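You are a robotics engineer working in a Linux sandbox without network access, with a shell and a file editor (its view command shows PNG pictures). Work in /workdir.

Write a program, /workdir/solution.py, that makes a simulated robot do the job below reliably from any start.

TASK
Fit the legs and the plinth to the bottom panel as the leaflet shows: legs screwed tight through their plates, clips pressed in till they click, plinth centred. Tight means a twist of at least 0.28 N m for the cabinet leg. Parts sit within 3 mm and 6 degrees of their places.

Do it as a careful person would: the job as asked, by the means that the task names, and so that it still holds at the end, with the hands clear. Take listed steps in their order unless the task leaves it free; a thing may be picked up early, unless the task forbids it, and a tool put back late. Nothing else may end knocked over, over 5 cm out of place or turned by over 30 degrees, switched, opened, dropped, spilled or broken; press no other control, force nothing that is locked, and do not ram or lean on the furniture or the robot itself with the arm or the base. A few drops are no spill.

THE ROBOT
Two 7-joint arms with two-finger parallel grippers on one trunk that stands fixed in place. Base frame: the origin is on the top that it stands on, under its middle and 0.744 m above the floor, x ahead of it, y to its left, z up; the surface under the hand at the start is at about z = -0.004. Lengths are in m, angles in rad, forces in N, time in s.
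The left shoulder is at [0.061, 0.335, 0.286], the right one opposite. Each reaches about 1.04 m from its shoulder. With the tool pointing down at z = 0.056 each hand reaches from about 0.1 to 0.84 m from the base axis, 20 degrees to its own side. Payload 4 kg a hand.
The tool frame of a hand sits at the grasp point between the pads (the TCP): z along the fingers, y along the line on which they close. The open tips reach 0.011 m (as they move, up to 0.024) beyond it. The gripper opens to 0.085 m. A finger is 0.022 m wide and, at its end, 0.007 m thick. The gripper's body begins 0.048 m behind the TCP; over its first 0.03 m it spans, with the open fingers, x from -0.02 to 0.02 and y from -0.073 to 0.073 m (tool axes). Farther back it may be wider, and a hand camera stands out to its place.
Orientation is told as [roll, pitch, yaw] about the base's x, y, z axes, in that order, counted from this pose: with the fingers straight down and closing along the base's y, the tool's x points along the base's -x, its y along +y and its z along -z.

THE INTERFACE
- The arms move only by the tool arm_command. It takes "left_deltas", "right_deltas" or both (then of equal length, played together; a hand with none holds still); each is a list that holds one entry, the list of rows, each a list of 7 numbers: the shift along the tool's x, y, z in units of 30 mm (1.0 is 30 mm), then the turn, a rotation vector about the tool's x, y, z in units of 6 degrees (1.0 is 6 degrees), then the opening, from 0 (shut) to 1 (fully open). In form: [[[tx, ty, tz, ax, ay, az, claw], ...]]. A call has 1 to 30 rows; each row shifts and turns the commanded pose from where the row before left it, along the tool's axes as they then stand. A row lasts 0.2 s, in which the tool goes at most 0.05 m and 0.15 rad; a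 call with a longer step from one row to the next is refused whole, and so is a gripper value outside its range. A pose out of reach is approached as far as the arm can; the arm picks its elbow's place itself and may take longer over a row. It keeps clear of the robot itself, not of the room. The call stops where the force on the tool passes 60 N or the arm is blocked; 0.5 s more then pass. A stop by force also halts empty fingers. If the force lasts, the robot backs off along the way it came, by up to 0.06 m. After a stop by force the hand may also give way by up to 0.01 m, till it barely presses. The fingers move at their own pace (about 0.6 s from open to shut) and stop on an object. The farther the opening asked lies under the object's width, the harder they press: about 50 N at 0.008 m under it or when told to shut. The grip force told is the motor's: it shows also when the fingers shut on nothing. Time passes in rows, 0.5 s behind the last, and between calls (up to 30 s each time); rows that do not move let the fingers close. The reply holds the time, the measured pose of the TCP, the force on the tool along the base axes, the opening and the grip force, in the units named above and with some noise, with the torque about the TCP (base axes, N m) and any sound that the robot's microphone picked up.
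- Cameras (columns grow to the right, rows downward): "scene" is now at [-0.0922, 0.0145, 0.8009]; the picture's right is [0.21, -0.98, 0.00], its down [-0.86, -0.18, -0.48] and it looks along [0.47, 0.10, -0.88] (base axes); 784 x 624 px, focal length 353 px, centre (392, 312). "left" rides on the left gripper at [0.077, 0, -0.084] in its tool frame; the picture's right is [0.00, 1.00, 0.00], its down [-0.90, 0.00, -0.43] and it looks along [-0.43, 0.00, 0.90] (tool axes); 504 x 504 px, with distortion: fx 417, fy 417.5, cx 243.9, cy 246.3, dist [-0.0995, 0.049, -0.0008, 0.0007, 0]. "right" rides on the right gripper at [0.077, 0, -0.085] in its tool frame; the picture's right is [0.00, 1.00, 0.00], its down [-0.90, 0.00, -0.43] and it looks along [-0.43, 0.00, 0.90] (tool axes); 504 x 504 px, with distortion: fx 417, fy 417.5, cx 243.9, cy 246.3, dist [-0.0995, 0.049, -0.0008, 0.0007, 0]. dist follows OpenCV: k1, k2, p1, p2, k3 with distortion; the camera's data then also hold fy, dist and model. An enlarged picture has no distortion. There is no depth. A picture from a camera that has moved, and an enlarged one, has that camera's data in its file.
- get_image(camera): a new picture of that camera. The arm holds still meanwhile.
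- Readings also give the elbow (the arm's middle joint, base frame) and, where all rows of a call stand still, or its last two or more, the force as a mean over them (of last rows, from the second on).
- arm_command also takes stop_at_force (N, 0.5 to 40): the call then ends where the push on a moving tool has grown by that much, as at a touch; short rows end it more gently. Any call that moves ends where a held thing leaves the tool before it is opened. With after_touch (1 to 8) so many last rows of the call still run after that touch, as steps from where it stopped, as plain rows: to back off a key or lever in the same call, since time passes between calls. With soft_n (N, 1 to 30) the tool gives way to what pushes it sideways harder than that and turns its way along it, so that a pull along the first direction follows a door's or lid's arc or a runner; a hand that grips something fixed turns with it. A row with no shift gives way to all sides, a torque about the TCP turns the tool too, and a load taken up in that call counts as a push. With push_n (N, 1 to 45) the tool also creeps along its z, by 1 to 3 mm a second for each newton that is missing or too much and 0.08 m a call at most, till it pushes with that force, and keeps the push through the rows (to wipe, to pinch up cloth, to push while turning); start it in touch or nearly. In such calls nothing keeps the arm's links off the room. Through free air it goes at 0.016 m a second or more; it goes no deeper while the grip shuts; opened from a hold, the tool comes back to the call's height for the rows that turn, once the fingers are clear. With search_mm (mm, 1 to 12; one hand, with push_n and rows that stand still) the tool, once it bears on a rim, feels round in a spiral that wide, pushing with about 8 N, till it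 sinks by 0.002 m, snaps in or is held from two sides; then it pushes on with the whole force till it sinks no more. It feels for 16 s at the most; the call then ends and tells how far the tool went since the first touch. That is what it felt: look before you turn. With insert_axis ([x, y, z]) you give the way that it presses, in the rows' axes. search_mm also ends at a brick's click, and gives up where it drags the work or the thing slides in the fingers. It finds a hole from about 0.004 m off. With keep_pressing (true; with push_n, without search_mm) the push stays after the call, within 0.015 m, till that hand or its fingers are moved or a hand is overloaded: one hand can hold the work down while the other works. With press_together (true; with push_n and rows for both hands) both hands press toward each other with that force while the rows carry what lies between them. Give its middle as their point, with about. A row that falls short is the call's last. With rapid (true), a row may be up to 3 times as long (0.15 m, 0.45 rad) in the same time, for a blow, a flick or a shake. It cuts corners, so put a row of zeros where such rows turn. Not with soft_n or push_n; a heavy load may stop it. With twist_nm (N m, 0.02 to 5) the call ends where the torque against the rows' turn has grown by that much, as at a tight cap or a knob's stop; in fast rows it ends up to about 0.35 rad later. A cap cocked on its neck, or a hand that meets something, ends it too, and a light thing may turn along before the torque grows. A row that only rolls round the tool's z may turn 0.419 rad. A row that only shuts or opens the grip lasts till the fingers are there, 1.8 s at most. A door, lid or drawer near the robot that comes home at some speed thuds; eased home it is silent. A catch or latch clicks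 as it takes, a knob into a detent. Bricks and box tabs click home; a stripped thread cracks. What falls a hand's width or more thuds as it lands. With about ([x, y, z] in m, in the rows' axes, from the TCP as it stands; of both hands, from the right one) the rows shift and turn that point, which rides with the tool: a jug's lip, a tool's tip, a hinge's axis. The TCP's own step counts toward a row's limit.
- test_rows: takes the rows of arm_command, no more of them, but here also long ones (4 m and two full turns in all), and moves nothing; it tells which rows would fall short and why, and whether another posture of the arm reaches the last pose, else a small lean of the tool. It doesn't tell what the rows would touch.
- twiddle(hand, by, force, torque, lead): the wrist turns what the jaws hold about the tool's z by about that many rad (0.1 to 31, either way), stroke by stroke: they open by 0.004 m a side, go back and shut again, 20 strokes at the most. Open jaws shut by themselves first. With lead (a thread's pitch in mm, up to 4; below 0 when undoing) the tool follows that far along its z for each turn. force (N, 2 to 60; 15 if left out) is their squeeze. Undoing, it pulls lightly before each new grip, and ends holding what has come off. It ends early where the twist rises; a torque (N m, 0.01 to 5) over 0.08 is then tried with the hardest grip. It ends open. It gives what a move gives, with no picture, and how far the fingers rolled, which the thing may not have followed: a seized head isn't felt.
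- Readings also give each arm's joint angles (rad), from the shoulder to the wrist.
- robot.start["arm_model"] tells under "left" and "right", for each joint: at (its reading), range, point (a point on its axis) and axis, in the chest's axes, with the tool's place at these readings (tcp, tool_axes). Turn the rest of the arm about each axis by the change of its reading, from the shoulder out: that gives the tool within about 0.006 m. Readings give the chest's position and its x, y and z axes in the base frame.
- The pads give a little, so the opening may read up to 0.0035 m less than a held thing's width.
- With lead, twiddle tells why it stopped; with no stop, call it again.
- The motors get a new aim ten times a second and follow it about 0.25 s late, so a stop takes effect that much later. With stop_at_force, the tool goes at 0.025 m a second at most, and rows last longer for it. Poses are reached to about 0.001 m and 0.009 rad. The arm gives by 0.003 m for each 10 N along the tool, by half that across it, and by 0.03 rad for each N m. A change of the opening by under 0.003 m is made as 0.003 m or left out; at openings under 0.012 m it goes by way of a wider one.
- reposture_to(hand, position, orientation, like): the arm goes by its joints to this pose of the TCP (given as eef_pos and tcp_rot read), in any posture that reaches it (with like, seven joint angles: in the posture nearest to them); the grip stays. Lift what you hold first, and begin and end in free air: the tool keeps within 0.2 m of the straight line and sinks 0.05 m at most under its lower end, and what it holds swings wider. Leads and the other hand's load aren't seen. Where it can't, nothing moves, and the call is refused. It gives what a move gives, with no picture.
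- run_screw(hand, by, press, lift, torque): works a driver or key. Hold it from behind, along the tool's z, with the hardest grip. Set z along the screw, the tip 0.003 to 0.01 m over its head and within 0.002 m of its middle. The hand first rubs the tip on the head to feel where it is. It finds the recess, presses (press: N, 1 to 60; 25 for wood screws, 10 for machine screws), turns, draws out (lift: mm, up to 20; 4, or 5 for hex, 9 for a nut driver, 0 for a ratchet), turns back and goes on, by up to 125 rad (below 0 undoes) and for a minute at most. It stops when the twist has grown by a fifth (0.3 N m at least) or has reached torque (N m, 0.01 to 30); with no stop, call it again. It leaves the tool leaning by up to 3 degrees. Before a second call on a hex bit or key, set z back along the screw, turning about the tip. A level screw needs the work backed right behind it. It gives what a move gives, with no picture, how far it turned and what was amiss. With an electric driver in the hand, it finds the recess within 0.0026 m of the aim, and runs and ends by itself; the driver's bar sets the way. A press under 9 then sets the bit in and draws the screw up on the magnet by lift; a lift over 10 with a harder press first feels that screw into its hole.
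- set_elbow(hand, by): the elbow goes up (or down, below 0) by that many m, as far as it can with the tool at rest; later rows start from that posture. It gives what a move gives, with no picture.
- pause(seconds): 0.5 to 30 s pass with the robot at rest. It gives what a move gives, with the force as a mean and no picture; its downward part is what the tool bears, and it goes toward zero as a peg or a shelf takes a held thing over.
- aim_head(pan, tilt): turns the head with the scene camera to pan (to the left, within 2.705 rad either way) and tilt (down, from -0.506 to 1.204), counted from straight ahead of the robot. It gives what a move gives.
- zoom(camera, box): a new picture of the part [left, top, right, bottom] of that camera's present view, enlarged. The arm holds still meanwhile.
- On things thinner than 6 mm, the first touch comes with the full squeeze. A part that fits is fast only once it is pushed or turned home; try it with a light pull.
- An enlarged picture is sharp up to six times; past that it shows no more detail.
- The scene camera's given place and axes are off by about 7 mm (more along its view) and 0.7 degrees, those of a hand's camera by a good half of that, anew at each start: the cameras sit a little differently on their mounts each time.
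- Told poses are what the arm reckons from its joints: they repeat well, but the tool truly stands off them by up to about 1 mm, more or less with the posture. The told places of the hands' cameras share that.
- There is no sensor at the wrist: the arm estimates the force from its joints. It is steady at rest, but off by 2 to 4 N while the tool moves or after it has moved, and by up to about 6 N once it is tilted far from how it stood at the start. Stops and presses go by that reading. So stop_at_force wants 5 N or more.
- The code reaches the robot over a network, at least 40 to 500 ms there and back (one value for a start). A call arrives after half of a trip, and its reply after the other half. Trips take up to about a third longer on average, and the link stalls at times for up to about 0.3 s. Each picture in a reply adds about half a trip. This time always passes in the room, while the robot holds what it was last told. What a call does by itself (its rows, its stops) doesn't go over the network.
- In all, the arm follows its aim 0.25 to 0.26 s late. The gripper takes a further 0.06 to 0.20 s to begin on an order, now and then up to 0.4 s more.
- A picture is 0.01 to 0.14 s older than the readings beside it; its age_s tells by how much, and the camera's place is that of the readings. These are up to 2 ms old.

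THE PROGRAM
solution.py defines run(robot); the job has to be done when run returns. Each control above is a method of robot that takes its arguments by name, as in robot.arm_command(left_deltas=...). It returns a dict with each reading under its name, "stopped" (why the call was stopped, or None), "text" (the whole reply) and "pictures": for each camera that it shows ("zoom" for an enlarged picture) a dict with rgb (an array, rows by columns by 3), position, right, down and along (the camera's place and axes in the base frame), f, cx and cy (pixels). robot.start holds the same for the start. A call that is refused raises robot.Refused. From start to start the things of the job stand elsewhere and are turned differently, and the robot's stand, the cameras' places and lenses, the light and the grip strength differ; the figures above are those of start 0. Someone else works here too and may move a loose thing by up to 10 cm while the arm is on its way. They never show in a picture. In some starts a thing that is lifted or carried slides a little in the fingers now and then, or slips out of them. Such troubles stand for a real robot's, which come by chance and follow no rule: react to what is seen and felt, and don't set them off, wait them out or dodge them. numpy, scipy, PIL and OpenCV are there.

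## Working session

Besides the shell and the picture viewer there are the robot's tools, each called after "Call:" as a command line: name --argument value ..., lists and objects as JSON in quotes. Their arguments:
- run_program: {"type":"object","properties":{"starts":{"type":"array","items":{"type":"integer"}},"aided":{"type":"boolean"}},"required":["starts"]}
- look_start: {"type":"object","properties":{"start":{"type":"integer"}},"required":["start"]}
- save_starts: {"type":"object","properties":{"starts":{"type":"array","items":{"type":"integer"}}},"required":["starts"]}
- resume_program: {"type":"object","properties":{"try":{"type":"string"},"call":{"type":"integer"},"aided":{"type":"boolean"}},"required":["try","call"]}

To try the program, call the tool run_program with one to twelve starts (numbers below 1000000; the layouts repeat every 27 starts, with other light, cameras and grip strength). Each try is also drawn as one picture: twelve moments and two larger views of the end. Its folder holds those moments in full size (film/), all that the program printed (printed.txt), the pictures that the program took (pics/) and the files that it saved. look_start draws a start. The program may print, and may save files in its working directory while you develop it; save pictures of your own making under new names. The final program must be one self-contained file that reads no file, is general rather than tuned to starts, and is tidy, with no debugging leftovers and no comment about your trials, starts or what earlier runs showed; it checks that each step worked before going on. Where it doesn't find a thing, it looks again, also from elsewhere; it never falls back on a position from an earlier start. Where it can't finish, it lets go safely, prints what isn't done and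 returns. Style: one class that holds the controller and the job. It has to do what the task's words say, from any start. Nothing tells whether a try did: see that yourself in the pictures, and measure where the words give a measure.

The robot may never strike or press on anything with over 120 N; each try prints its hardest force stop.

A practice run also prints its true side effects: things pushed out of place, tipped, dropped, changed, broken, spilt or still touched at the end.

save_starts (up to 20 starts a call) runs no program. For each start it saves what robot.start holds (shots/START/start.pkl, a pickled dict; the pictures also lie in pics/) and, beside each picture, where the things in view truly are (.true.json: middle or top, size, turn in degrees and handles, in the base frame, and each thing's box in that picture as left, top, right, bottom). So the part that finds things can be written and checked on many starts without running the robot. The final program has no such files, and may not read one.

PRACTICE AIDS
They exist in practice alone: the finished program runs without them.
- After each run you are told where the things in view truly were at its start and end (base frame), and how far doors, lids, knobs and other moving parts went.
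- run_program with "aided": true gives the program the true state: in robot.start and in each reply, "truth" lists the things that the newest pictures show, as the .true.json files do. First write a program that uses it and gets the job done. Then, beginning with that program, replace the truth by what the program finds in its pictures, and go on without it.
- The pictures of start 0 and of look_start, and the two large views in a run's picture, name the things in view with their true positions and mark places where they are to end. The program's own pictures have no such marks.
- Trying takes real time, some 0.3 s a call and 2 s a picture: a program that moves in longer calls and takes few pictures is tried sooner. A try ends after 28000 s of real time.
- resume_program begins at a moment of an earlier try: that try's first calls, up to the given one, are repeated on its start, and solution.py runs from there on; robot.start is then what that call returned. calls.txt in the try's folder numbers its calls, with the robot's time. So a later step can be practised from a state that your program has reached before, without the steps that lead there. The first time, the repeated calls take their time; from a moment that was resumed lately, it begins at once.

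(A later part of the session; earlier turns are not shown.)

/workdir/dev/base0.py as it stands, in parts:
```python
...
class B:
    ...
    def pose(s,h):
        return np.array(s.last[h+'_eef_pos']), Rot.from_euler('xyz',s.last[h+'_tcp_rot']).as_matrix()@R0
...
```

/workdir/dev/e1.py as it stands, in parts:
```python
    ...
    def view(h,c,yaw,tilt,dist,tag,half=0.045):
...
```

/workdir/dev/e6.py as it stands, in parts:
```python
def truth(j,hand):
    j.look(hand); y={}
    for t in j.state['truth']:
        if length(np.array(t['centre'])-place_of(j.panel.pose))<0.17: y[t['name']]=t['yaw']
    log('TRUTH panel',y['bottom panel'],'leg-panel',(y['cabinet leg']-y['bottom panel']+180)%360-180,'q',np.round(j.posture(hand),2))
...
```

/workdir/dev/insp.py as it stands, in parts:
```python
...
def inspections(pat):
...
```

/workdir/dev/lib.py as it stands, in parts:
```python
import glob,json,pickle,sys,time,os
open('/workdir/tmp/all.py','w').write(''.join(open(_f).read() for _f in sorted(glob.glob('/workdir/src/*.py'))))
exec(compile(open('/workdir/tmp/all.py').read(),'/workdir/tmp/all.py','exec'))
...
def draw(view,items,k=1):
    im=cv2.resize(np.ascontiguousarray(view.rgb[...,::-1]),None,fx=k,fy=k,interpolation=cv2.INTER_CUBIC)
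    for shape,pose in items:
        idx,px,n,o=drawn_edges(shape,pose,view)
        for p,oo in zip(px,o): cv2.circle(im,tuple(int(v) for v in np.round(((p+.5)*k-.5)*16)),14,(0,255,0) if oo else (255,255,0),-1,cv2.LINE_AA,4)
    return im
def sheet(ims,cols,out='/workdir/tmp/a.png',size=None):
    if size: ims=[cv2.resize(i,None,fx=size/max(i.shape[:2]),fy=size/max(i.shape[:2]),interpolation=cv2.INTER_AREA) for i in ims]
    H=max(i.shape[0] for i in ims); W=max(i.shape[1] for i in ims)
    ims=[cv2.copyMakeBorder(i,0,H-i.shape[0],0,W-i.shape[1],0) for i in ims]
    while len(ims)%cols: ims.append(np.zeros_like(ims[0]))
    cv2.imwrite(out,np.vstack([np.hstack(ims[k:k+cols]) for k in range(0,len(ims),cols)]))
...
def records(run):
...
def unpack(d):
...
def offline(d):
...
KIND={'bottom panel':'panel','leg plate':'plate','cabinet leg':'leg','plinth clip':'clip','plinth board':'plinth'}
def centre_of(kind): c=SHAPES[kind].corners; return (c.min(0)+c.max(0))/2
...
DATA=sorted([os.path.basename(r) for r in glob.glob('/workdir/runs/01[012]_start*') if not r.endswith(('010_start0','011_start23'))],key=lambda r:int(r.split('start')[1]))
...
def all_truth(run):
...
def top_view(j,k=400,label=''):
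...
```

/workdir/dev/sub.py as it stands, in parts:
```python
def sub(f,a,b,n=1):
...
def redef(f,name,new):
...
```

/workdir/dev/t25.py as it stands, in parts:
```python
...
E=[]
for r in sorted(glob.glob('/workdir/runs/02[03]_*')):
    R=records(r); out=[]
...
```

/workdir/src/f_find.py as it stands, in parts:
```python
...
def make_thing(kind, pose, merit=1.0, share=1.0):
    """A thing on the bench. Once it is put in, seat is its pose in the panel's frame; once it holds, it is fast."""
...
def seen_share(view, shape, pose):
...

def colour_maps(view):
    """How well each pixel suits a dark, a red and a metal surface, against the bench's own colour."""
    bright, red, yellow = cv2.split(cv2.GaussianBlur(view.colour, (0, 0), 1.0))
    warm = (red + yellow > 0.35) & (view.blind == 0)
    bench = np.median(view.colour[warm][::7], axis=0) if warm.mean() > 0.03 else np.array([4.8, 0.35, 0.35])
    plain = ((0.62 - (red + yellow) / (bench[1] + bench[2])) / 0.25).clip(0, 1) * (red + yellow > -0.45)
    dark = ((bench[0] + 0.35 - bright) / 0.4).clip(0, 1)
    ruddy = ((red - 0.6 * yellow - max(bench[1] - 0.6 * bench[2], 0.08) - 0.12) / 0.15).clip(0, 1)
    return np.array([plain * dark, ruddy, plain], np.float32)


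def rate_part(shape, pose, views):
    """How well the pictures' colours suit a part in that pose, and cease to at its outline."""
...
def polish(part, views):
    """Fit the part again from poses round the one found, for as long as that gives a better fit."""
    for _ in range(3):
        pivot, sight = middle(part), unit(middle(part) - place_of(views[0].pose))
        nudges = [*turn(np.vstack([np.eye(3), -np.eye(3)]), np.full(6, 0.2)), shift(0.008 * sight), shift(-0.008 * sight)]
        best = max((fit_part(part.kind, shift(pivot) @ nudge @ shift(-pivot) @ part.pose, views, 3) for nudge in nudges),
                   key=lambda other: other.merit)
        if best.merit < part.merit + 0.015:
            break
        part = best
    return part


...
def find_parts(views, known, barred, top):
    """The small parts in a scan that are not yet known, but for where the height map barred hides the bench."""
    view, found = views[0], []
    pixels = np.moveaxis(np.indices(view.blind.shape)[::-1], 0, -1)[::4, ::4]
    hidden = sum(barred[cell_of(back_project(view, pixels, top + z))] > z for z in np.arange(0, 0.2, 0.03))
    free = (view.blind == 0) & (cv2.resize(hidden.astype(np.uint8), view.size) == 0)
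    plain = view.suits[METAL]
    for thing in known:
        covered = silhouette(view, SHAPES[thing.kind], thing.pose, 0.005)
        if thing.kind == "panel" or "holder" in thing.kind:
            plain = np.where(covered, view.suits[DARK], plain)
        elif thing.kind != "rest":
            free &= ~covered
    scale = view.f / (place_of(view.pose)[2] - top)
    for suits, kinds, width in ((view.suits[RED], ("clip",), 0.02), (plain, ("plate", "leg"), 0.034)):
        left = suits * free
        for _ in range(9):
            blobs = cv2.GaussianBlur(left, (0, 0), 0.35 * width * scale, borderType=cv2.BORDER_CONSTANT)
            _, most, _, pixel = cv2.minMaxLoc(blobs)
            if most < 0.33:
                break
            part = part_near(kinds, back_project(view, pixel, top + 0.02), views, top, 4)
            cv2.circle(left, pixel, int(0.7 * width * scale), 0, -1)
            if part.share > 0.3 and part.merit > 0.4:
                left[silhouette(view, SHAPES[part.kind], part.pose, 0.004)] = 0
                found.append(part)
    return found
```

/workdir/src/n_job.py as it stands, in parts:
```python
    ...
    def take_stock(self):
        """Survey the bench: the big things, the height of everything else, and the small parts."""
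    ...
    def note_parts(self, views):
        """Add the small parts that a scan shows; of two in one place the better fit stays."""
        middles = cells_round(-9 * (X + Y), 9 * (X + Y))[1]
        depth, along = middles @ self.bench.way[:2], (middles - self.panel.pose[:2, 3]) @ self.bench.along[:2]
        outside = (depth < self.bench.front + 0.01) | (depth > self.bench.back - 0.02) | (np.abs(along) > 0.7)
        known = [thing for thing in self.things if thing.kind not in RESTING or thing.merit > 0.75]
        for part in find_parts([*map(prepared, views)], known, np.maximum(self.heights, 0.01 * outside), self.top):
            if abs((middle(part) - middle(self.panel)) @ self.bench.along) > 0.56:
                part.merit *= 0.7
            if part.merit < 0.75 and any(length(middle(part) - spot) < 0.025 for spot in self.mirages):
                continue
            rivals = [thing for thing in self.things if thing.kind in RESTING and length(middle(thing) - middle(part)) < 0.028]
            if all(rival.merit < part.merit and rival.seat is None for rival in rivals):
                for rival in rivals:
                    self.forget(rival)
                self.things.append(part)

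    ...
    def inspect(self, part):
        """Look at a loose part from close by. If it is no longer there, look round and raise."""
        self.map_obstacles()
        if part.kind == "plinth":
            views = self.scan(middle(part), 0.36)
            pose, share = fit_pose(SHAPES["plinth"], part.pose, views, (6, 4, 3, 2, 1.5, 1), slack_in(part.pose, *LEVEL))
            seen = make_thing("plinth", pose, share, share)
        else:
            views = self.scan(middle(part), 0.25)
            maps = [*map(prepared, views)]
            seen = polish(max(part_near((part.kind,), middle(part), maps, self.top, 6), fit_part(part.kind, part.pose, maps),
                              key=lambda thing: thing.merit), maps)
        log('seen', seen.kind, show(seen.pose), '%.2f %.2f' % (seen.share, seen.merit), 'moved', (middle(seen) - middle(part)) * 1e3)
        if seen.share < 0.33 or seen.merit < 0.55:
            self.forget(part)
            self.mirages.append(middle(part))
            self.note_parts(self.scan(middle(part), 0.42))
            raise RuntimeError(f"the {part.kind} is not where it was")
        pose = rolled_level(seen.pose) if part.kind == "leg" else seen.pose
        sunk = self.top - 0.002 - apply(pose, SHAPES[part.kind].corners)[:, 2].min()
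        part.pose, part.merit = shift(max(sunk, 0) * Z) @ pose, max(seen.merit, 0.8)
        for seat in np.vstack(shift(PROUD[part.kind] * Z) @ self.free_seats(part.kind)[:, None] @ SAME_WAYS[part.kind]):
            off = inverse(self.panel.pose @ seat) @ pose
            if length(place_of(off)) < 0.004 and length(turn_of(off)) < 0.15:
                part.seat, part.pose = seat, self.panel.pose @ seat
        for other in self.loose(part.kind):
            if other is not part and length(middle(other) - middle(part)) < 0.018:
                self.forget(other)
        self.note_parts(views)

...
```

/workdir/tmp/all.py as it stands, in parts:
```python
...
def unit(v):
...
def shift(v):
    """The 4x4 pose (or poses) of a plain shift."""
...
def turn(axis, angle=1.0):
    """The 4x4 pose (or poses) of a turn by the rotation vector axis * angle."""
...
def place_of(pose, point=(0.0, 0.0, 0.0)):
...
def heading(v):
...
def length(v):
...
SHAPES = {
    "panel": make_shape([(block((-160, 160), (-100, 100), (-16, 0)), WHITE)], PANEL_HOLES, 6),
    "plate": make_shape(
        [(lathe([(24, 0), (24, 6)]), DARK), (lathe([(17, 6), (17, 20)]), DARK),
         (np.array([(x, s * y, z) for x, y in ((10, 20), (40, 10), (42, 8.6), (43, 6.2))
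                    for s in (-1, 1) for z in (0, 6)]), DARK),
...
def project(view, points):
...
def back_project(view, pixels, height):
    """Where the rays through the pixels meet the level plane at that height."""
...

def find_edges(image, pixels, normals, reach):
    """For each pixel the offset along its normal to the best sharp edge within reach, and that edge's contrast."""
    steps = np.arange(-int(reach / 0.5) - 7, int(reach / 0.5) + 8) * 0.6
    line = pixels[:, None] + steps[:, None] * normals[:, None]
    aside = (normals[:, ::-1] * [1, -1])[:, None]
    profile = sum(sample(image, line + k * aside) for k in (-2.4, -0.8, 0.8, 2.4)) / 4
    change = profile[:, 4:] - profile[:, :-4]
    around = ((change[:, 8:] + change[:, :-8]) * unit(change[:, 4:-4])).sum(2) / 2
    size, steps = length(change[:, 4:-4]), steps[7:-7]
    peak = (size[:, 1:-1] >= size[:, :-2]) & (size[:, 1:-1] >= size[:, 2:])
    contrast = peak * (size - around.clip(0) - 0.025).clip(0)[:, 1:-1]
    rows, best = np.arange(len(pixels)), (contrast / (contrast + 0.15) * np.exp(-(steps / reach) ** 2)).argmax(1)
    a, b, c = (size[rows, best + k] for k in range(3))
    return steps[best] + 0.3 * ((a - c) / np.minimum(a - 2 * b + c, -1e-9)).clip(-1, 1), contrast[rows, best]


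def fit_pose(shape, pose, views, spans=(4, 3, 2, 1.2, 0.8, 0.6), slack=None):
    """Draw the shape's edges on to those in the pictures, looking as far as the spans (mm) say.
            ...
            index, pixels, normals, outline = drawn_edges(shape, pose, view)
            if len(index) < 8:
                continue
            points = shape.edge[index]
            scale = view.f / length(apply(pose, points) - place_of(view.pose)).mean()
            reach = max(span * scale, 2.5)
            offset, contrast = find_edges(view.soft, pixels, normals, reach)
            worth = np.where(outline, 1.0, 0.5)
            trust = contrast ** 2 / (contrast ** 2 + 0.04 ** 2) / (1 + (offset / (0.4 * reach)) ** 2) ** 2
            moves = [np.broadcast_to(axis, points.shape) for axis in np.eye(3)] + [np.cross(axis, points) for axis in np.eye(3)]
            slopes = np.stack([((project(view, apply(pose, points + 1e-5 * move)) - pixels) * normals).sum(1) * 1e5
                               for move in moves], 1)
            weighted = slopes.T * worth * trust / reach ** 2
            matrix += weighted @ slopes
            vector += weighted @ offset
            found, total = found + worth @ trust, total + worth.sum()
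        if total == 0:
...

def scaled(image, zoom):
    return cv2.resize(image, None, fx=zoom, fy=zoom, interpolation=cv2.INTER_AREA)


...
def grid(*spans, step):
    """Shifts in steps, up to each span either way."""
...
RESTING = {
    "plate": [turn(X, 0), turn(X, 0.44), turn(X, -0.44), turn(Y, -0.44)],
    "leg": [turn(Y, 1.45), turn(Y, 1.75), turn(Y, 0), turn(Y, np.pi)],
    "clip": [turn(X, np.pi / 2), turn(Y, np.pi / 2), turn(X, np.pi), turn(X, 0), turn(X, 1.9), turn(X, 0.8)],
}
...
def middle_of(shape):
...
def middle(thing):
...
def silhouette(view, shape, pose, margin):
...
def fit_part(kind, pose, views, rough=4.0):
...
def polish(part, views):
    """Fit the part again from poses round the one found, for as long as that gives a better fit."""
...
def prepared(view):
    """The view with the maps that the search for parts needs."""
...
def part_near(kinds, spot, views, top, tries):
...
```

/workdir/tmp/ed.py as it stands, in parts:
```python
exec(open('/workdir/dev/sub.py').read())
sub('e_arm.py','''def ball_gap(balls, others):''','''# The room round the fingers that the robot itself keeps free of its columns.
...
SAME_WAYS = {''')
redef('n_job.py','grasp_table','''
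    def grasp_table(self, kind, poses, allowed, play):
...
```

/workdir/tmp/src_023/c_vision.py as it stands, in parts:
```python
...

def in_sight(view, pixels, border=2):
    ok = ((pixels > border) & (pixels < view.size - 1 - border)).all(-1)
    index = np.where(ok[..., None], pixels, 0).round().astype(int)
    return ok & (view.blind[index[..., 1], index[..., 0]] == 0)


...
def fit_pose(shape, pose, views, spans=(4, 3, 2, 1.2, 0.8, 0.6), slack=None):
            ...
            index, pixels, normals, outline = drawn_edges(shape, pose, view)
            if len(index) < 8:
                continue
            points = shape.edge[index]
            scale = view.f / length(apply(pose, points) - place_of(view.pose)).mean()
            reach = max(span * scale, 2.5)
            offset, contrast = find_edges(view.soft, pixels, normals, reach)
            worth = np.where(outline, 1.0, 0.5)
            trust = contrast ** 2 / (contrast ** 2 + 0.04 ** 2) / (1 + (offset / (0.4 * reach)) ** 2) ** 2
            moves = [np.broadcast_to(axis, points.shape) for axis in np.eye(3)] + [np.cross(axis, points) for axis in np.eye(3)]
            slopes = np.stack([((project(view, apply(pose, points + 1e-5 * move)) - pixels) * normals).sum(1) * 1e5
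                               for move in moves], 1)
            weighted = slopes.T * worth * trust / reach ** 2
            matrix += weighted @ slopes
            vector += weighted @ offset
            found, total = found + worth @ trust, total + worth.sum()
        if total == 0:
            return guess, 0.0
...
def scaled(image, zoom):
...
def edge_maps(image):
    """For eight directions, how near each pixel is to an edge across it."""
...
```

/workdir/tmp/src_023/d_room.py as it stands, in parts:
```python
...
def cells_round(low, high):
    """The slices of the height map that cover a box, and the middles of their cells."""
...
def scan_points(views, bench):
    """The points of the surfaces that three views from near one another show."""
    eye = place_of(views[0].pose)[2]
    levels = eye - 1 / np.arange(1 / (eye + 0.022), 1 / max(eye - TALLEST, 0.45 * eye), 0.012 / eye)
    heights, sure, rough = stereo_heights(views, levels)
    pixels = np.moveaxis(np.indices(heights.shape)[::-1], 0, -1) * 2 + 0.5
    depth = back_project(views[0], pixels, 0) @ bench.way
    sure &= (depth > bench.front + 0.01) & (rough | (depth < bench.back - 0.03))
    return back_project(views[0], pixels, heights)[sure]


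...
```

View /workdir/tmp/a.png

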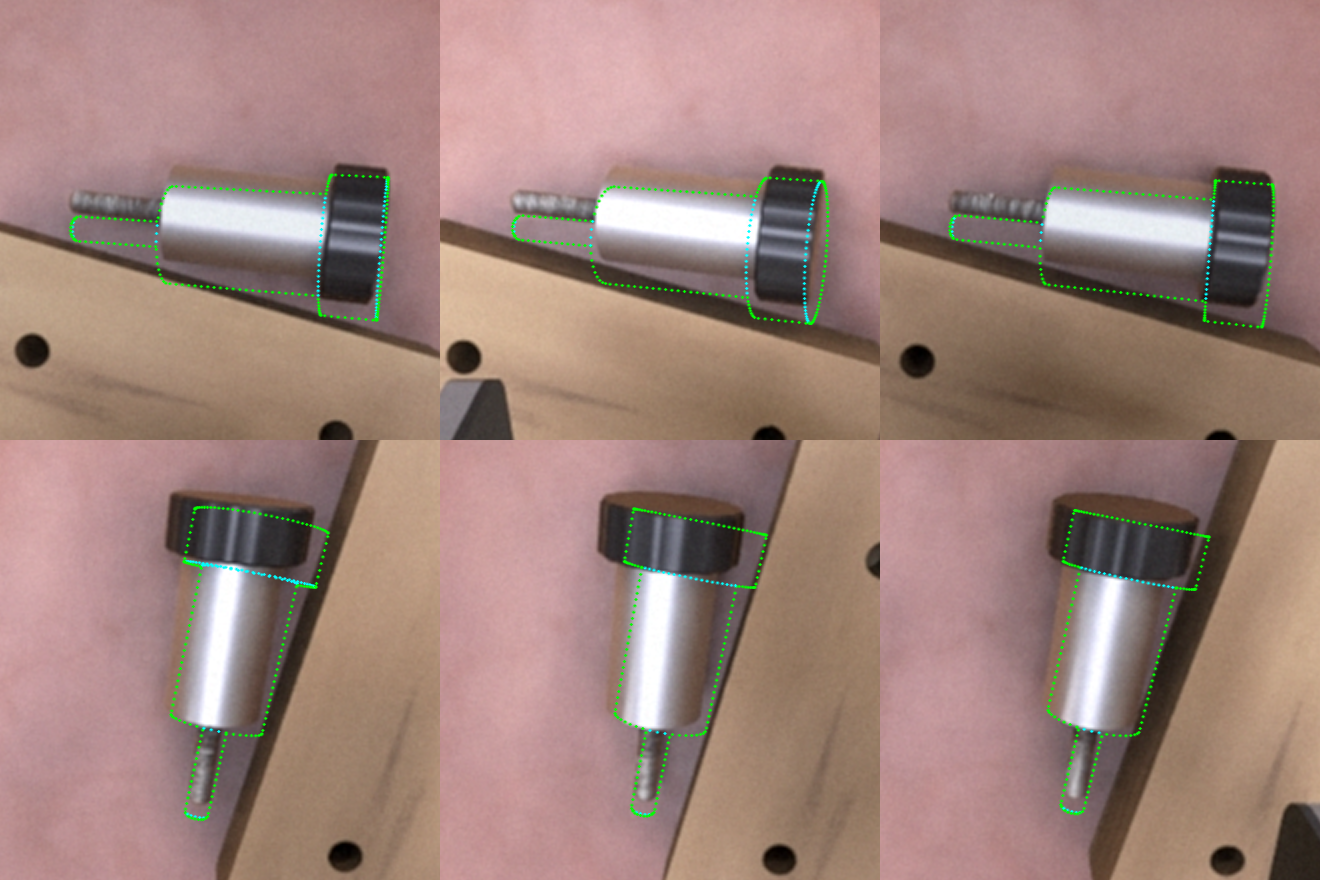

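```bash
cd /workdir && export OMP_NUM_THREADS=1 && cat > dev/t32.py <<'EOF'
exec(open('dev/lib.py').read()); exec(open('dev/insp.py').read())
I=[i for i in inspections('023_start8') if i.n in (81,537)]
ims=[]
for i in I:
    V=[prepared(unpack(d)) for d in i.ds]; top=i.ds[0]['top']; c=np.array(i.truth['centre']); out=[]; t=time.time()
    for yaw in np.arange(-0.2,0.21,0.05):
      for s in grid(0.002,0.002,0,step=0.002):
        p=shift(c+s)@turn(Z,heading(np.array([-0.42,0.9,0]))+yaw)@RESTING['leg'][0]@shift(-middle_of(SHAPES['leg']))
        out.append(fit_part('leg',p,V,2))
    print((time.time()-t)/len(out))
    for b in sorted(out,key=lambda b:-b.merit)[:40:8]: print(middle(b),b.pose[:3,2],'%.2f %.2f'%(b.share,b.merit))
    b=max(out,key=lambda b:b.merit)
    for v in V:
        im=draw(v,[(SHAPES['leg'],b.pose)],2); c=(project(v,np.array(i.truth['centre']))*2).astype(int); ims.append(im[max(c[1]-220,0):c[1]+220,max(c[0]-220,0):c[0]+220])
    v=V[0]; im=cv2.resize((np.moveaxis(v.suits,0,-1)*255).astype(np.uint8),None,fx=2,fy=2); c=(project(v,np.array(i.truth['centre']))*2).astype(int); ims[-1]=im[max(c[1]-220,0):c[1]+220,max(c[0]-220,0):c[0]+220]
sheet(ims,3)
EOF
python3 dev/t32.py
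```

```text
0.03471387168507517
[ 0.3066 -0.4546  0.0146] [-0.3922  0.9153  0.0913] 0.54 0.68
[ 0.3058 -0.4528  0.0159] [-0.394   0.9096  0.1317] 0.37 0.51
[ 0.308  -0.4544  0.0162] [-0.3624  0.927   0.0971] 0.29 0.49
[ 0.3086 -0.4547  0.0174] [-0.3441  0.9345  0.0916] 0.23 0.46
[ 0.3094 -0.4542  0.0173] [-0.2356  0.9634  0.128 ] 0.19 0.43
0.03511988969496739
[ 0.3063 -0.4544  0.0151] [-0.3941  0.9121  0.1132] 0.55 0.53
[ 0.3065 -0.4542  0.0143] [-0.4052  0.9076  0.1097] 0.42 0.40
[ 0.3081 -0.4538  0.0154] [-0.3832  0.9148  0.1278] 0.30 0.36
[ 0.3071 -0.4549  0.0139] [-0.3127  0.9386  0.1455] 0.24 0.33
[ 0.3085 -0.4543  0.0162] [-0.2361  0.9621  0.1362] 0.17 0.30
```

View /workdir/tmp/a.png

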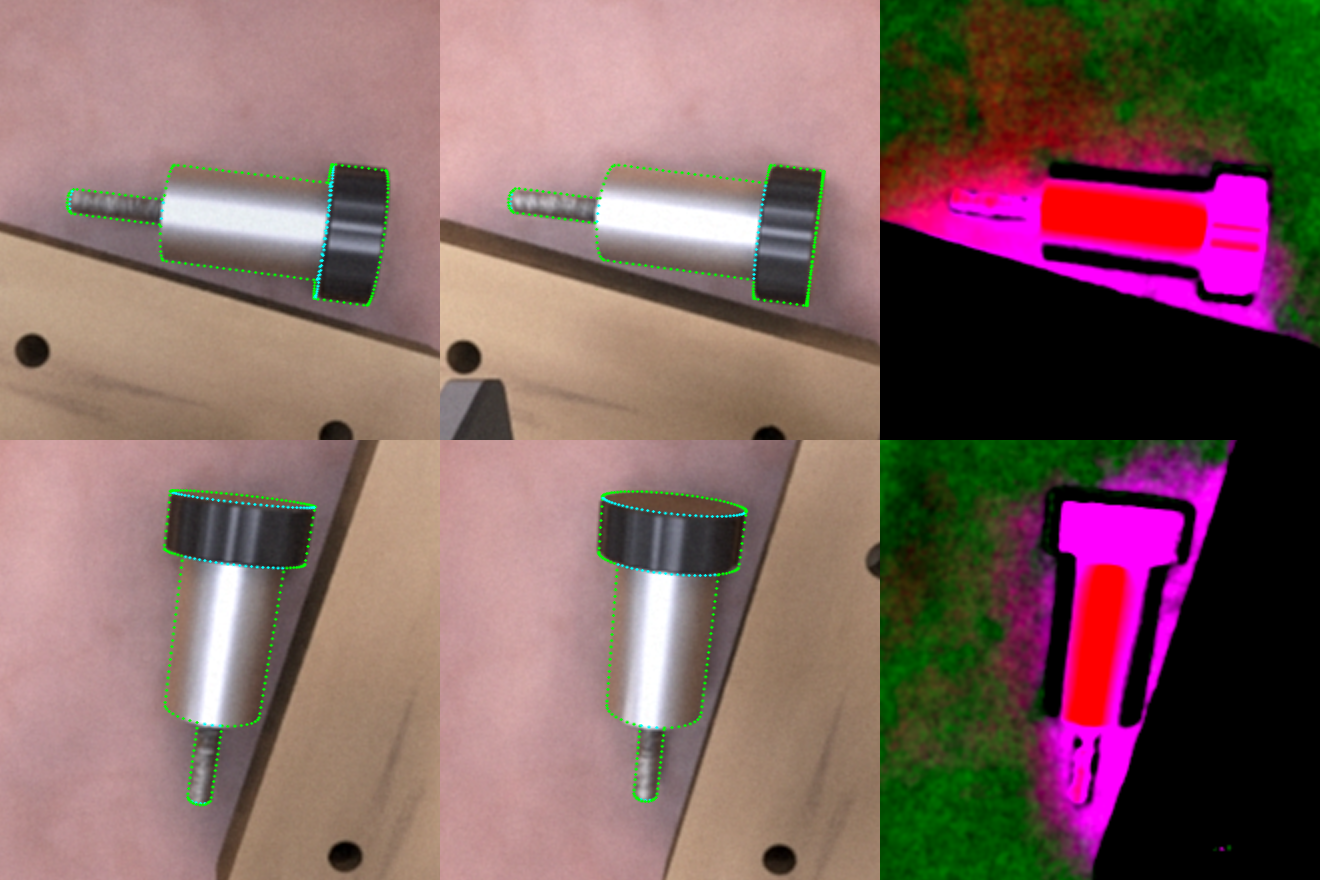

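```bash
cd /workdir && export OMP_NUM_THREADS=1 && cat > dev/t33.py <<'EOF'
exec(open('dev/lib.py').read()); exec(open('dev/insp.py').read())
src=open('tmp/all.py').read(); FP=src[src.index('def find_edges'):src.index('def scaled')]
I=[i for i in inspections('02[03]_*') if i.err<3 and i.share>0.45]
seen=set(); J=[]
for i in I:
    key=(i.run,i.kind,tuple(np.round(place_of(i.pose),1)))
    if key not in seen: seen.add(key); J.append(i)
J=[i for i in J if i.kind=='leg'][::2]+[i for i in J if i.kind=='plate'][::4]+[i for i in J if i.kind=='clip'][::2]
variants={'base':[],
 'strong':[('0.04 ** 2)','(0.04 + 50 * max(span - 0.0015, 0)) ** 2)')],
 'strong+wide':[('0.04 ** 2)','(0.04 + 50 * max(span - 0.0015, 0)) ** 2)'),('(0.4 * reach)','((0.4 + 150 * max(span - 0.0015, 0)) * reach)')],
 'wide':[('(0.4 * reach)','((0.4 + 150 * max(span - 0.0015, 0)) * reach)')],
}
sched={'6':np.geomspace(4,0.8,6),'8':(5,4,3,3,2,1.5,1,0.8)}
R={}
for i in J:
    V=[unpack(d) for d in i.ds]; rng=np.random.default_rng(i.n); c=place_of(i.pose,centre_of(i.kind))
    starts=[shift(c+rng.normal(0,0.003,3))@turn(rng.normal(0,0.08,3))@shift(-c)@i.pose for _ in range(6)]
    for name,subs in variants.items():
        s=FP
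        for a,b in subs: assert a in s; s=s.replace(a,b)
        exec(s)
        for sn,sp in sched.items():
            for p in starts:
                q,sh=fit_pose(SHAPES[i.kind],p,V,sp); R.setdefault((name,sn),{}).setdefault(i.kind,[]).append(sh>i.share-0.06)
for k,v in R.items(): print(k,{a:'%.2f/%d'%(np.mean(b),len(b)) for a,b in v.items()})
EOF
python3 dev/t33.py > tmp/t33.txt &
cat > dev/t34.py <<'EOF'
exec(open('dev/lib.py').read()); exec(open('dev/insp.py').read())
# true bench colour (by geometry) per run and camera, against wood
for r in sorted(glob.glob('runs/02[03]_*')):
    out={}
    for d in [d for d in records(os.path.basename(r)) if d['why']=='scan' and len(d['parts'])>8][:90:6]:
        v=unpack(d); px=np.moveaxis(np.indices(v.blind.shape)[::-1],0,-1); dep=back_project(v,px,0)@d['bench'].way
        m=(v.blind==0)&(dep>d['bench'].front+.02)&(dep<d['bench'].back-.2); w=np.zeros_like(m); p=w.copy()
        for t in d['parts']:
            s=silhouette(v,SHAPES[t['kind']],t['pose'],0.002); m&=~s
            if 'holder' in t['kind']: w|=s&(v.blind==0)
            if 'panel' in t['kind']: p|=s&(v.blind==0)
        for n,k in (('b',m),('w',w),('p',p)):
            if k.mean()>0.03: out.setdefault((d['camera'][0],n),[]).append(np.median(v.colour[k][::7],axis=0))
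    print(r[9:],' '.join('%s%s %s'%(*k,np.round(np.median(x,0)[1:],2))+('±%.2f'%np.std(np.sum(np.array(x)[:,1:],1)) if k[1]=='b' else '') for k,x in sorted(out.items())))
EOF
python3 dev/t34.py; wait; cat tmp/t33.txt
```

```text
start12 lb [0.25 0.14]±0.03 lp [-0.02 -0.06] lw [0.07 0.25] rb [0.25 0.12]±0.05 rp [ 0.03 -0.02] rw [0.21 0.3 ]
start2 lb [0.13 0.39]±0.00 lp [-0.07 -0.01] lw [0.11 0.27] rb [0.15 0.41]±0.05 rp [-0.02  0.04] rw [0.05 0.24]
start23 lb [0.12 0.44]±0.01 lp [-0.01  0.08] lw [0.21 0.38] rb [0.14 0.46]±0.00 rw [0.2  0.42]
start9 lb [0.32 0.18]±0.02 lw [0.2  0.54] rb [0.27 0.15]±0.01 rp [0.03 0.03] rw [0.16 0.49]
start0 lb [0.4  0.23]±0.02 lp [ 0.08 -0.  ] lw [0.27 0.34] rb [0.33 0.17]±0.02 rp [ 0.02 -0.03] rw [0.21 0.3 ]
start1 lb [0.21 0.16]±0.01 lp [0.01 0.07] lw [0.17 0.31] rb [0.23 0.14]±0.01 rp [0.03 0.05] rw [0.2 0.3]
start11 
start13 
start17 
start25 lb [0.22 0.16]±0.01 lp [-0.02  0.04] lw [0.13 0.43] rb [0.26 0.2 ]±0.02 rp [0.03 0.08] rw [0.19 0.47]
start26 
start3 lb [0.34 0.17]±0.01 lp [0.03 0.09] lw [0.2  0.47] rb [0.36 0.18]±0.01 rp [0.06 0.11] rw [0.22 0.48]
start4 
start6 lb [0.26 0.11]±0.01 lp [0.05 0.01] lw [0.22 0.27] rb [0.22 0.1 ]±0.01 rw [0.19 0.25]
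start7 lb [0.24 0.54]±0.02 lp [0.05 0.02] lw [0.22 0.41] rb [0.21 0.5 ]±0.03 rw [0.21 0.4 ]
start8 lb [0.37 0.07]±0.00 lp [ 0.08 -0.03] lw [0.25 0.22] rb [0.26 0.  ]±0.03 rp [ 0.01 -0.07] rw [0.18 0.16]
('base', '6') {'leg': '0.26/132', 'plate': '0.52/60', 'clip': '0.13/78'}
('base', '8') {'leg': '0.56/132', 'plate': '0.67/60', 'clip': '0.37/78'}
('strong', '6') {'leg': '0.28/132', 'plate': '0.53/60', 'clip': '0.13/78'}
('strong', '8') {'leg': '0.58/132', 'plate': '0.68/60', 'clip': '0.41/78'}
('strong+wide', '6') {'leg': '0.45/132', 'plate': '0.65/60', 'clip': '0.23/78'}
('strong+wide', '8') {'leg': '0.82/132', 'plate': '0.77/60', 'clip': '0.46/78'}
('wide', '6') {'leg': '0.42/132', 'plate': '0.62/60', 'clip': '0.27/78'}
('wide', '8') {'leg': '0.78/132', 'plate': '0.75/60', 'clip': '0.47/78'}
```

```bash
cd /workdir && export OMP_NUM_THREADS=1 && python3 - <<'EOF'
s=open('dev/t33.py').read()
a=s.index('variants='); b=s.index('R={}')
s=s[:a]+'''W=lambda k:('(0.4 * reach)','((0.4 + %d * max(span - 0.0015, 0)) * reach)'%k)
S=lambda k:('0.04 ** 2)','(0.04 + %d * max(span - 0.0015, 0)) ** 2)'%k)
variants={'A':{'s50w150':[S(50),W(150)],'s50w400':[S(50),W(400)]},'B':{'s100w400':[S(100),W(400)],'s50w1000':[S(50),W(1000)]}}[sys.argv[1]]
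sched={'8':(5,4,3,3,2,1.5,1,0.8),'9':(7,6,5,4,3,2,1.5,1,0.8),'10':(6,5,4,3,2.5,2,1.5,1.2,1,0.8)}
'''+s[b:]
open('dev/t33.py','w').write(s)
EOF
python3 dev/t33.py A > tmp/t33.txt & python3 dev/t33.py B; wait; cat tmp/t33.txt
```

```text
('s100w400', '8') {'leg': '0.93/132', 'plate': '0.82/60', 'clip': '0.55/78'}
('s100w400', '9') {'leg': '0.98/132', 'plate': '0.82/60', 'clip': '0.60/78'}
('s100w400', '10') {'leg': '0.98/132', 'plate': '0.83/60', 'clip': '0.63/78'}
('s50w1000', '8') {'leg': '0.95/132', 'plate': '0.83/60', 'clip': '0.56/78'}
('s50w1000', '9') {'leg': '0.99/132', 'plate': '0.83/60', 'clip': '0.62/78'}
('s50w1000', '10') {'leg': '0.98/132', 'plate': '0.83/60', 'clip': '0.65/78'}
('s50w150', '8') {'leg': '0.82/132', 'plate': '0.77/60', 'clip': '0.46/78'}
('s50w150', '9') {'leg': '0.98/132', 'plate': '0.83/60', 'clip': '0.62/78'}
('s50w150', '10') {'leg': '0.93/132', 'plate': '0.83/60', 'clip': '0.62/78'}
('s50w400', '8') {'leg': '0.92/132', 'plate': '0.83/60', 'clip': '0.53/78'}
('s50w400', '9') {'leg': '0.98/132', 'plate': '0.83/60', 'clip': '0.63/78'}
('s50w400', '10') {'leg': '0.97/132', 'plate': '0.83/60', 'clip': '0.64/78'}
```

```bash
cd /workdir && export OMP_NUM_THREADS=1 && sed -i "s/span - 0.0015/span - 0.003/g; s/^variants=.*/variants={'A':{'base':[]},'B':{'w250':[W(250)],'s70w250':[S(70),W(250)]}}[sys.argv[1]]/; s/^sched=.*/sched={'9':(7,6,5,4,3,2,1.5,1,0.8)}/" dev/t33.py && (python3 dev/t33.py A > tmp/t33.txt & python3 dev/t33.py B; wait; cat tmp/t33.txt)
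```

```text
('w250', '9') {'leg': '0.98/132', 'plate': '0.85/60', 'clip': '0.65/78'}
('s70w250', '9') {'leg': '0.98/132', 'plate': '0.83/60', 'clip': '0.64/78'}
('base', '9') {'leg': '0.83/132', 'plate': '0.80/60', 'clip': '0.54/78'}
```

```bash
cd /workdir && export OMP_NUM_THREADS=1 && cp -r src tmp/src_024 && python3 - <<'EOF'
exec(open('dev/sub.py').read())
sub('c_vision.py','''            trust = contrast ** 2 / (contrast ** 2 + 0.04 ** 2) / (1 + (offset / (0.4 * reach)) ** 2) ** 2
''','''            window = reach * (0.4 + 250 * max(span - 0.003, 0))
            trust = contrast ** 2 / (contrast ** 2 + 0.04 ** 2) / (1 + (offset / window) ** 2) ** 2
''')
redef('f_find.py','colour_maps','''
def colour_maps(view, bench, things):
    """How well each pixel suits a dark, a red and a metal surface, against the bare bench's own colour."""
    bright, red, yellow = cv2.split(cv2.GaussianBlur(view.colour, (0, 0), 1.0))
    depth = back_project(view, pixel_grid(view.blind.shape), 0) @ bench.way
    bare = (red + yellow > 0.17) & (view.blind == 0) & (depth > bench.front) & (depth < bench.back)
    for thing in things:
        bare &= ~silhouette(view, SHAPES[thing.kind], thing.pose, 0.005)
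    usual = np.median(view.colour[bare][::7], axis=0) if bare.mean() > 0.01 else np.array([4.8, 0.25, 0.25])
    plain = ((0.62 - (red + yellow) / (usual[1] + usual[2])) / 0.25).clip(0, 1) * (red + yellow > -0.45)
    dark = ((usual[0] + 0.35 - bright) / 0.4).clip(0, 1)
    ruddy = ((red - 0.6 * yellow - max(usual[1] - 0.6 * usual[2], 0.08) - 0.12) / 0.15).clip(0, 1)
    return np.array([plain * dark, ruddy, plain], np.float32)
''')
sub('c_vision.py','def in_sight(','''def pixel_grid(shape):
    return np.moveaxis(np.indices(shape)[::-1], 0, -1)


def in_sight(''')
sub('d_room.py','np.moveaxis(np.indices(heights.shape)[::-1], 0, -1)','pixel_grid(heights.shape)')
sub('f_find.py','np.moveaxis(np.indices(view.blind.shape)[::-1], 0, -1)','pixel_grid(view.blind.shape)')
redef('f_find.py','prepared','''
def prepared(view, bench, things):
    """The view with the maps that the search for parts needs."""
    zoom = min(1.0, place_of(view.pose)[2] / view.f / 0.0012)
    return SimpleNamespace(**vars(view), zoom=zoom, suits=colour_maps(view, bench, things),
                           edges=edge_maps(scaled(view.colour, zoom)))
''')
redef('f_find.py','fit_part','''
def fit_part(kind, pose, views, rough=7):
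    shape = SHAPES[kind]
    pose, share = fit_pose(shape, pose, views, (*range(rough, 1, -1), 1.5, 1, 0.8))
    seen = min(1, 0.3 + np.mean([seen_share(view, shape, pose) for view in views]))
    return make_thing(kind, pose, (share + 0.5 * rate_part(shape, pose, views)) * seen, share)
''')
sub('f_find.py','''        nudges = [*turn(np.vstack([np.eye(3), -np.eye(3)]), np.full(6, 0.2)), shift(0.008 * sight), shift(-0.008 * sight)]
''','''        ways = np.array([X, -X, Y, -Y, 2 * sight, -2 * sight])
        nudges = [*turn(0.2 * unit(ways)), *shift(0.004 * ways)]
''')
sub('n_job.py','''        for part in find_parts([*map(prepared, views)], known, np.maximum(self.heights, 0.01 * outside), self.top):
''','''        maps = [prepared(view, self.bench, known) for view in views]
        for part in find_parts(maps, known, np.maximum(tall_only(self.heights), 0.01 * outside), self.top):
''')
sub('n_job.py','''            maps = [*map(prepared, views)]
''','''            maps = [prepared(view, self.bench, self.things) for view in views]
''')
sub('n_job.py','''        part.pose, part.merit = shift(max(sunk, 0) * Z) @ pose, max(seen.merit, 0.8)
''','''        part.pose, part.merit = shift(max(sunk, 0) * Z) @ pose, max(seen.merit, 0.8)
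        around = cells_round(middle(part) - 0.1, middle(part) + 0.1)[0]
        self.heights[around] = tall_only(self.heights)[around]
''')
open('src/d_room.py','a').write('''

def tall_only(heights):
    """The height map without its low patches, which may be heaps of small parts."""
    return heights * (cv2.dilate(heights, np.ones((41, 41))) > 0.07)
''')
EOF
cat > dev/t35.py <<'EOF'
# offline take_stock on recorded surveys
exec(open('dev/lib.py').read()); log=lambda *a:None
if len(sys.argv)>2: exec(''.join(open(f).read() for f in sorted(glob.glob(sys.argv[2]+'/*.py'))))
runs=DATA+[os.path.basename(r) for r in sorted(glob.glob('runs/02[03]_*')) if len(glob.glob(r+'/ck_*'))>3]
for run in runs[int(sys.argv[1])::2]:
    R=records(run)[9:]; S=[]
    for i in range(0,len(R)-2,3):
        if R[i]['parts'] or R[i]['pose'][2,3]<0.36: break
        S.append([unpack(d) for d in R[i:i+3]])
    j=offline(R[0]); j.survey=lambda *a:iter(S); t=time.time(); j.take_stock(); t=time.time()-t
    T={}
    for x in all_truth(run)*(run in DATA)+[x for d in R[:3*len(S)] for x in d['truth'] or []]:
        if KIND.get(x['name']) in RESTING and 'centre' in x and all(length(np.array(x['centre'])-c)>0.012 for c in T): T[tuple(x['centre'])]=KIND[x['name']]
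    P=[p for p in j.things if p.kind in RESTING]; out=[]; good=[]
    for c,k in T.items():
        p=min([p for p in P if p.kind==k],key=lambda p:length(middle(p)-c),default=None)
        if p is None or length(middle(p)-c)>0.025: out.append('MISS %s %s'%(k,c[:2]))
        else:
            P=[q for q in P if q is not p]; good.append(p)
            if length(middle(p)-c)>0.008 or p.merit<0.7: out.append('%s %.2f/%.2f e%.0f'%(k,p.share,p.merit,length(middle(p)-c)*1e3))
    print(run[1:3]+run[9:],len(T),'t%.0f'%t,' '.join(out),'| false',' '.join('%s%.2f/%.2f'%(p.kind[0],p.share,p.merit) for p in P),flush=True)
EOF
(timeout 570 python3 dev/t35.py 0 > tmp/t35a.txt & timeout 570 python3 dev/t35.py 1 > tmp/t35b.txt; wait); cat tmp/t35a.txt tmp/t35b.txt
```

```text
110 10 t16 plate 0.66/0.94 e9 | false l0.30/0.36 l0.37/0.45 l0.42/0.34
114 10 t14  | false l0.37/0.46 p0.30/0.37
119 10 t14  | false l0.44/0.68 p0.33/0.31
1112 10 t15  | false l0.32/0.44
1115 10 t19 plate 0.65/0.96 e9 leg 0.50/0.85 e11 | false l0.33/0.44 l0.35/0.39
1118 10 t13 leg 0.62/0.85 e8 leg 0.64/0.71 e11 | false l0.42/0.41
1120 10 t11  | false l0.37/0.48 l0.32/0.48 l0.44/0.43
1122 10 t11 leg 0.59/0.82 e9 | false l0.40/0.42 l0.32/0.36 p0.34/0.31
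1124 10 t13 plate 0.62/0.91 e14 plate 0.62/0.93 e14 leg 0.43/0.66 e13 clip 0.55/0.77 e9 | false l0.33/0.39 l0.30/0.38
202 10 t16  | false l0.38/0.44 p0.32/0.46 l0.32/0.33
209 10 t12 plate 0.49/0.84 e9 leg 0.65/0.77 e8 | false 
231 10 t12  | false l0.30/0.41
233 10 t14 MISS plate (0.549, 0.052) | false l0.33/0.40
237 10 t14  | false l0.32/0.42
122 10 t15  | false l0.31/0.43 l0.41/0.37
115 10 t14 plate 0.63/1.08 e8 leg 0.48/0.70 e5 | false l0.33/0.41
1010 10 t14 plate 0.69/1.04 e9 plate 0.73/1.15 e14 | false l0.31/0.44 l0.38/0.44
1214 10 t20  | false l0.47/0.50 l0.54/0.52 l0.35/0.46 p0.39/0.43 l0.37/0.39
1116 10 t14 MISS leg (0.027, -0.499) MISS clip (0.256, 0.299) | false 
1019 10 t14  | false p0.39/0.38 l0.32/0.45
1021 10 t11  | false l0.31/0.45 l0.40/0.47
1223 10 t19  | false l0.31/0.42 p0.37/0.31
2012 10 t16 clip 0.58/0.81 e10 | false 
2023 10 t17  | false l0.31/0.43 p0.36/0.31
230 10 t14 plate 0.65/0.94 e8 plate 0.59/0.96 e9 | false l0.31/0.36 l0.54/0.29
2325 10 t19 leg 0.51/0.66 e5 leg 0.51/0.64 e3 | false l0.33/0.39 p0.30/0.36
236 10 t12  | false l0.30/0.35 l0.31/0.34
238 10 t15  | false 
```

```bash
cd /workdir && export OMP_NUM_THREADS=1 && cat > dev/t36.py <<'EOF'
exec(open('dev/lib.py').read()); exec(open('dev/insp.py').read())
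I=inspections('02[03]_*'); seen=set(); out={}
for i in I:
    key=(i.run,i.kind,tuple(np.round(place_of(i.pose),1)))
    if key in seen and i.err<4 and i.share>0.5: continue
    seen.add(key); j=offline(i.ds[0]); maps=[prepared(unpack(d),j.bench,j.things) for d in i.ds]; part=make_thing(i.kind,i.prior); t=time.time()
    s=polish(max(part_near((part.kind,), middle(part), maps, j.top, 6), fit_part(part.kind, part.pose, maps), key=lambda thing: thing.merit), maps)
    e=length(middle(s)-i.truth['centre'])*1e3
    out.setdefault((i.kind,e<6 or e>900),[]).append((s.share,s.merit,e,time.time()-t,i.run[2]+i.run[9:]+':%d'%i.n))
for k,v in sorted(out.items()):
    v.sort(); print(k,len(v),'t%.1f'%np.mean([x[3] for x in v]),' | '.join('%.2f/%.2f e%.0f %s'%(x[0],x[1],x[2],x[4]) for x in (v[:6] if k[1] else v[::-1][:9])))
EOF
python3 dev/t36.py > tmp/t36.txt & cat > dev/t37.py <<'EOF'
exec(open('dev/lib.py').read()); log=lambda *a:None
run='011_start16'; R=records(run)[9:]; print([round(d['pose'][2,3],2) for d in R[::3]]); ims=[]
for d in R[::3][:6]:
    v=unpack(d); im=draw(v,[])
    for c in ((0.027,-0.499,0.02),(0.256,0.299,0.01)): cv2.circle(im,tuple(project(v,np.array(c)).clip(-999,999).astype(int).tolist()),25,(0,255,0),1)
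    ims.append(im)
sheet(ims,3,size=400)
EOF
python3 dev/t37.py; wait; cat tmp/t36.txt
```

```text
[np.float64(0.55), np.float64(0.55), np.float64(0.55), np.float64(0.54), np.float64(0.54), np.float64(0.26), np.float64(0.26), np.float64(0.25), np.float64(0.25)]Traceback (most recent call last):
  File "/workdir/dev/t36.py", line 1, in <module>
    exec(open('dev/lib.py').read()); exec(open('dev/insp.py').read())
    ~~~~^^^^^^^^^^^^^^^^^^^^^^^^^^^
  File "<string>", line 4, in <module>
NameError: name 'np' is not defined
```

View /workdir/tmp/a.png

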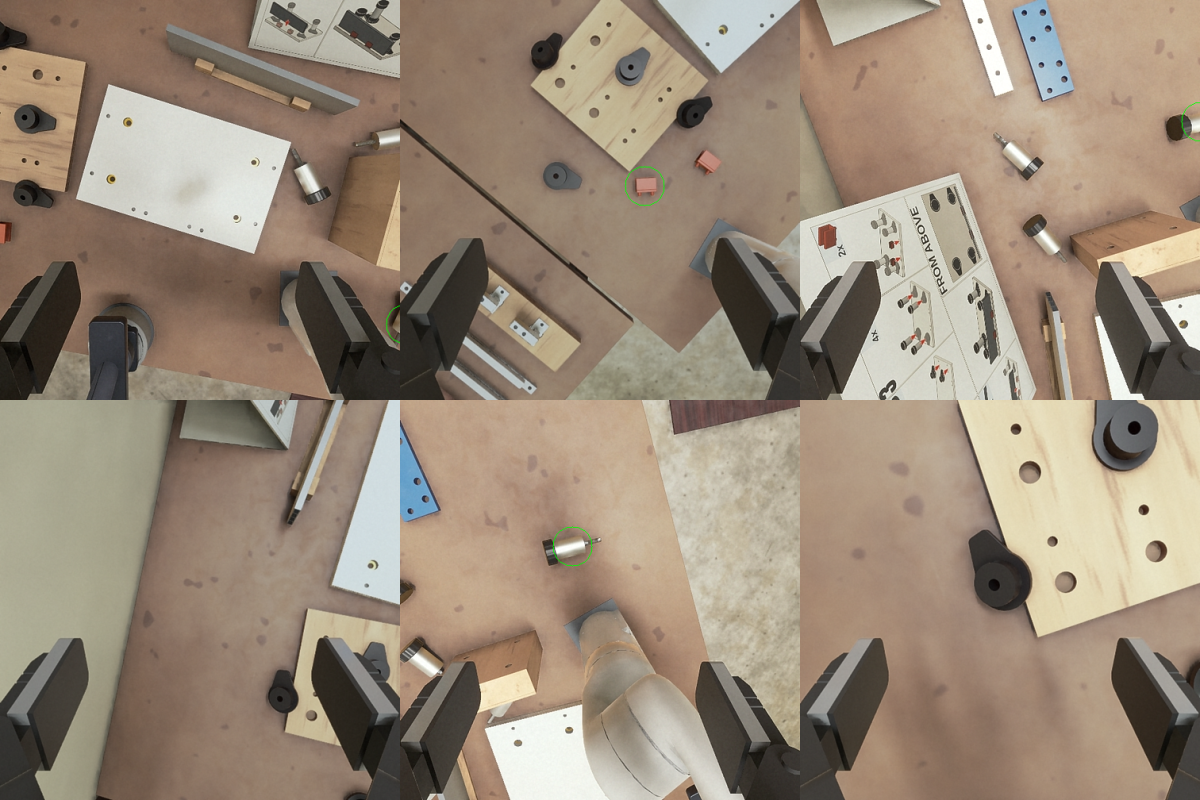

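```bash
cd /workdir && export OMP_NUM_THREADS=1 && python3 - <<'EOF'
s=open('dev/lib.py').read().split('\n')
s[1]="_S=''.join(open(_f).read() for _f in sorted(glob.glob('/workdir/src/*.py'))); open('/workdir/tmp/all.py','w').write(_S)"
s[2]="exec(compile(_S,'/workdir/tmp/all.py','exec'))"
open('dev/lib.py','w').write('\n'.join(s))
EOF
python3 dev/t36.py > tmp/t36.txt & cat > dev/t37.py <<'EOF'
exec(open('dev/lib.py').read()); log=lambda *a:None
run='011_start16'; R=records(run)[9:]; S=[[unpack(d) for d in R[i:i+3]] for i in range(0,15,3)]; print([len(d['parts']) for d in R[::3]])
j=offline(R[0]); j.survey=lambda *a:iter(S); _pn=part_near
def part_near(k,spot,*a):
    p=_pn(k,spot,*a)
    if min(length(spot-[(0.027,-0.499,0.02),(0.256,0.299,0.01)]))<0.06: print(k,spot,p.kind,middle(p),'%.2f %.2f'%(p.share,p.merit))
    return p
j.take_stock(); print(j.top,vars(j.bench),[(p.kind,round(p.merit,2)) for p in j.things if p.kind not in RESTING])
ims=[(np.moveaxis(prepared(S[k][0],j.bench,j.things).suits,0,-1)*255*(1-0.6*S[k][0].blind[...,None])).astype(np.uint8) for k in (1,4)]+[top_view(j,330)]
sheet(ims,3)
EOF
python3 dev/t37.py; wait; cat tmp/t36.txt
```

```text
[0, 0, 0, 0, 0, 0, 0, 0, 0]
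-0.0006651417134380944 {'way': array([ 0.9744, -0.225 ,  0.    ]), 'along': array([0.225 , 0.9744, 0.    ]), 'front': np.float64(-0.08299999999999963), 'back': np.float64(0.7510000000000011)} [('panel', np.float64(0.88)), ('plinth', np.float64(0.81)), ('plate holder', np.float64(0.85)), ('leg holder', np.float64(0.73)), ('rest', 1.0)]
('clip', np.False_) 2 t0.8 0.34/0.34 e121 012:203 | 0.00/0.00 e60 012:174
('clip', np.True_) 25 t0.7 0.57/0.96 e1 30:227 | 0.57/0.86 e2 012:165 | 0.64/1.13 e1 09:221 | 0.67/1.14 e1 023:177 | 0.67/1.16 e4 09:215 | 0.67/1.15 e3 09:197
('leg', np.False_) 21 t1.0 0.60/0.93 e9 09:131 | 0.60/0.93 e8 09:127 | 0.59/0.93 e9 09:135 | 0.59/0.92 e8 09:123 | 0.57/0.91 e8 09:111 | 0.56/0.89 e9 09:107 | 0.53/0.87 e9 09:119 | 0.30/0.62 e298 37:319 | 0.25/0.41 e389 33:195
('leg', np.True_) 58 t0.9 0.42/0.72 e1732 023:101 | 0.47/0.73 e1 012:96 | 0.48/0.71 e2 38:72 | 0.48/0.69 e3 30:145 | 0.48/0.63 e3 33:222 | 0.48/0.71 e2 33:252
('plate', np.False_) 3 t0.9 0.19/0.19 e153 30:63 | 0.17/0.37 e450 33:69 | 0.15/0.34 e24 37:65
('plate', np.True_) 47 t0.9 0.60/0.93 e4 30:69 | 0.63/1.05 e2 09:60 | 0.63/1.04 e2 09:51 | 0.64/1.02 e3 38:30 | 0.64/1.06 e3 30:57 | 0.66/1.08 e2 09:33
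```

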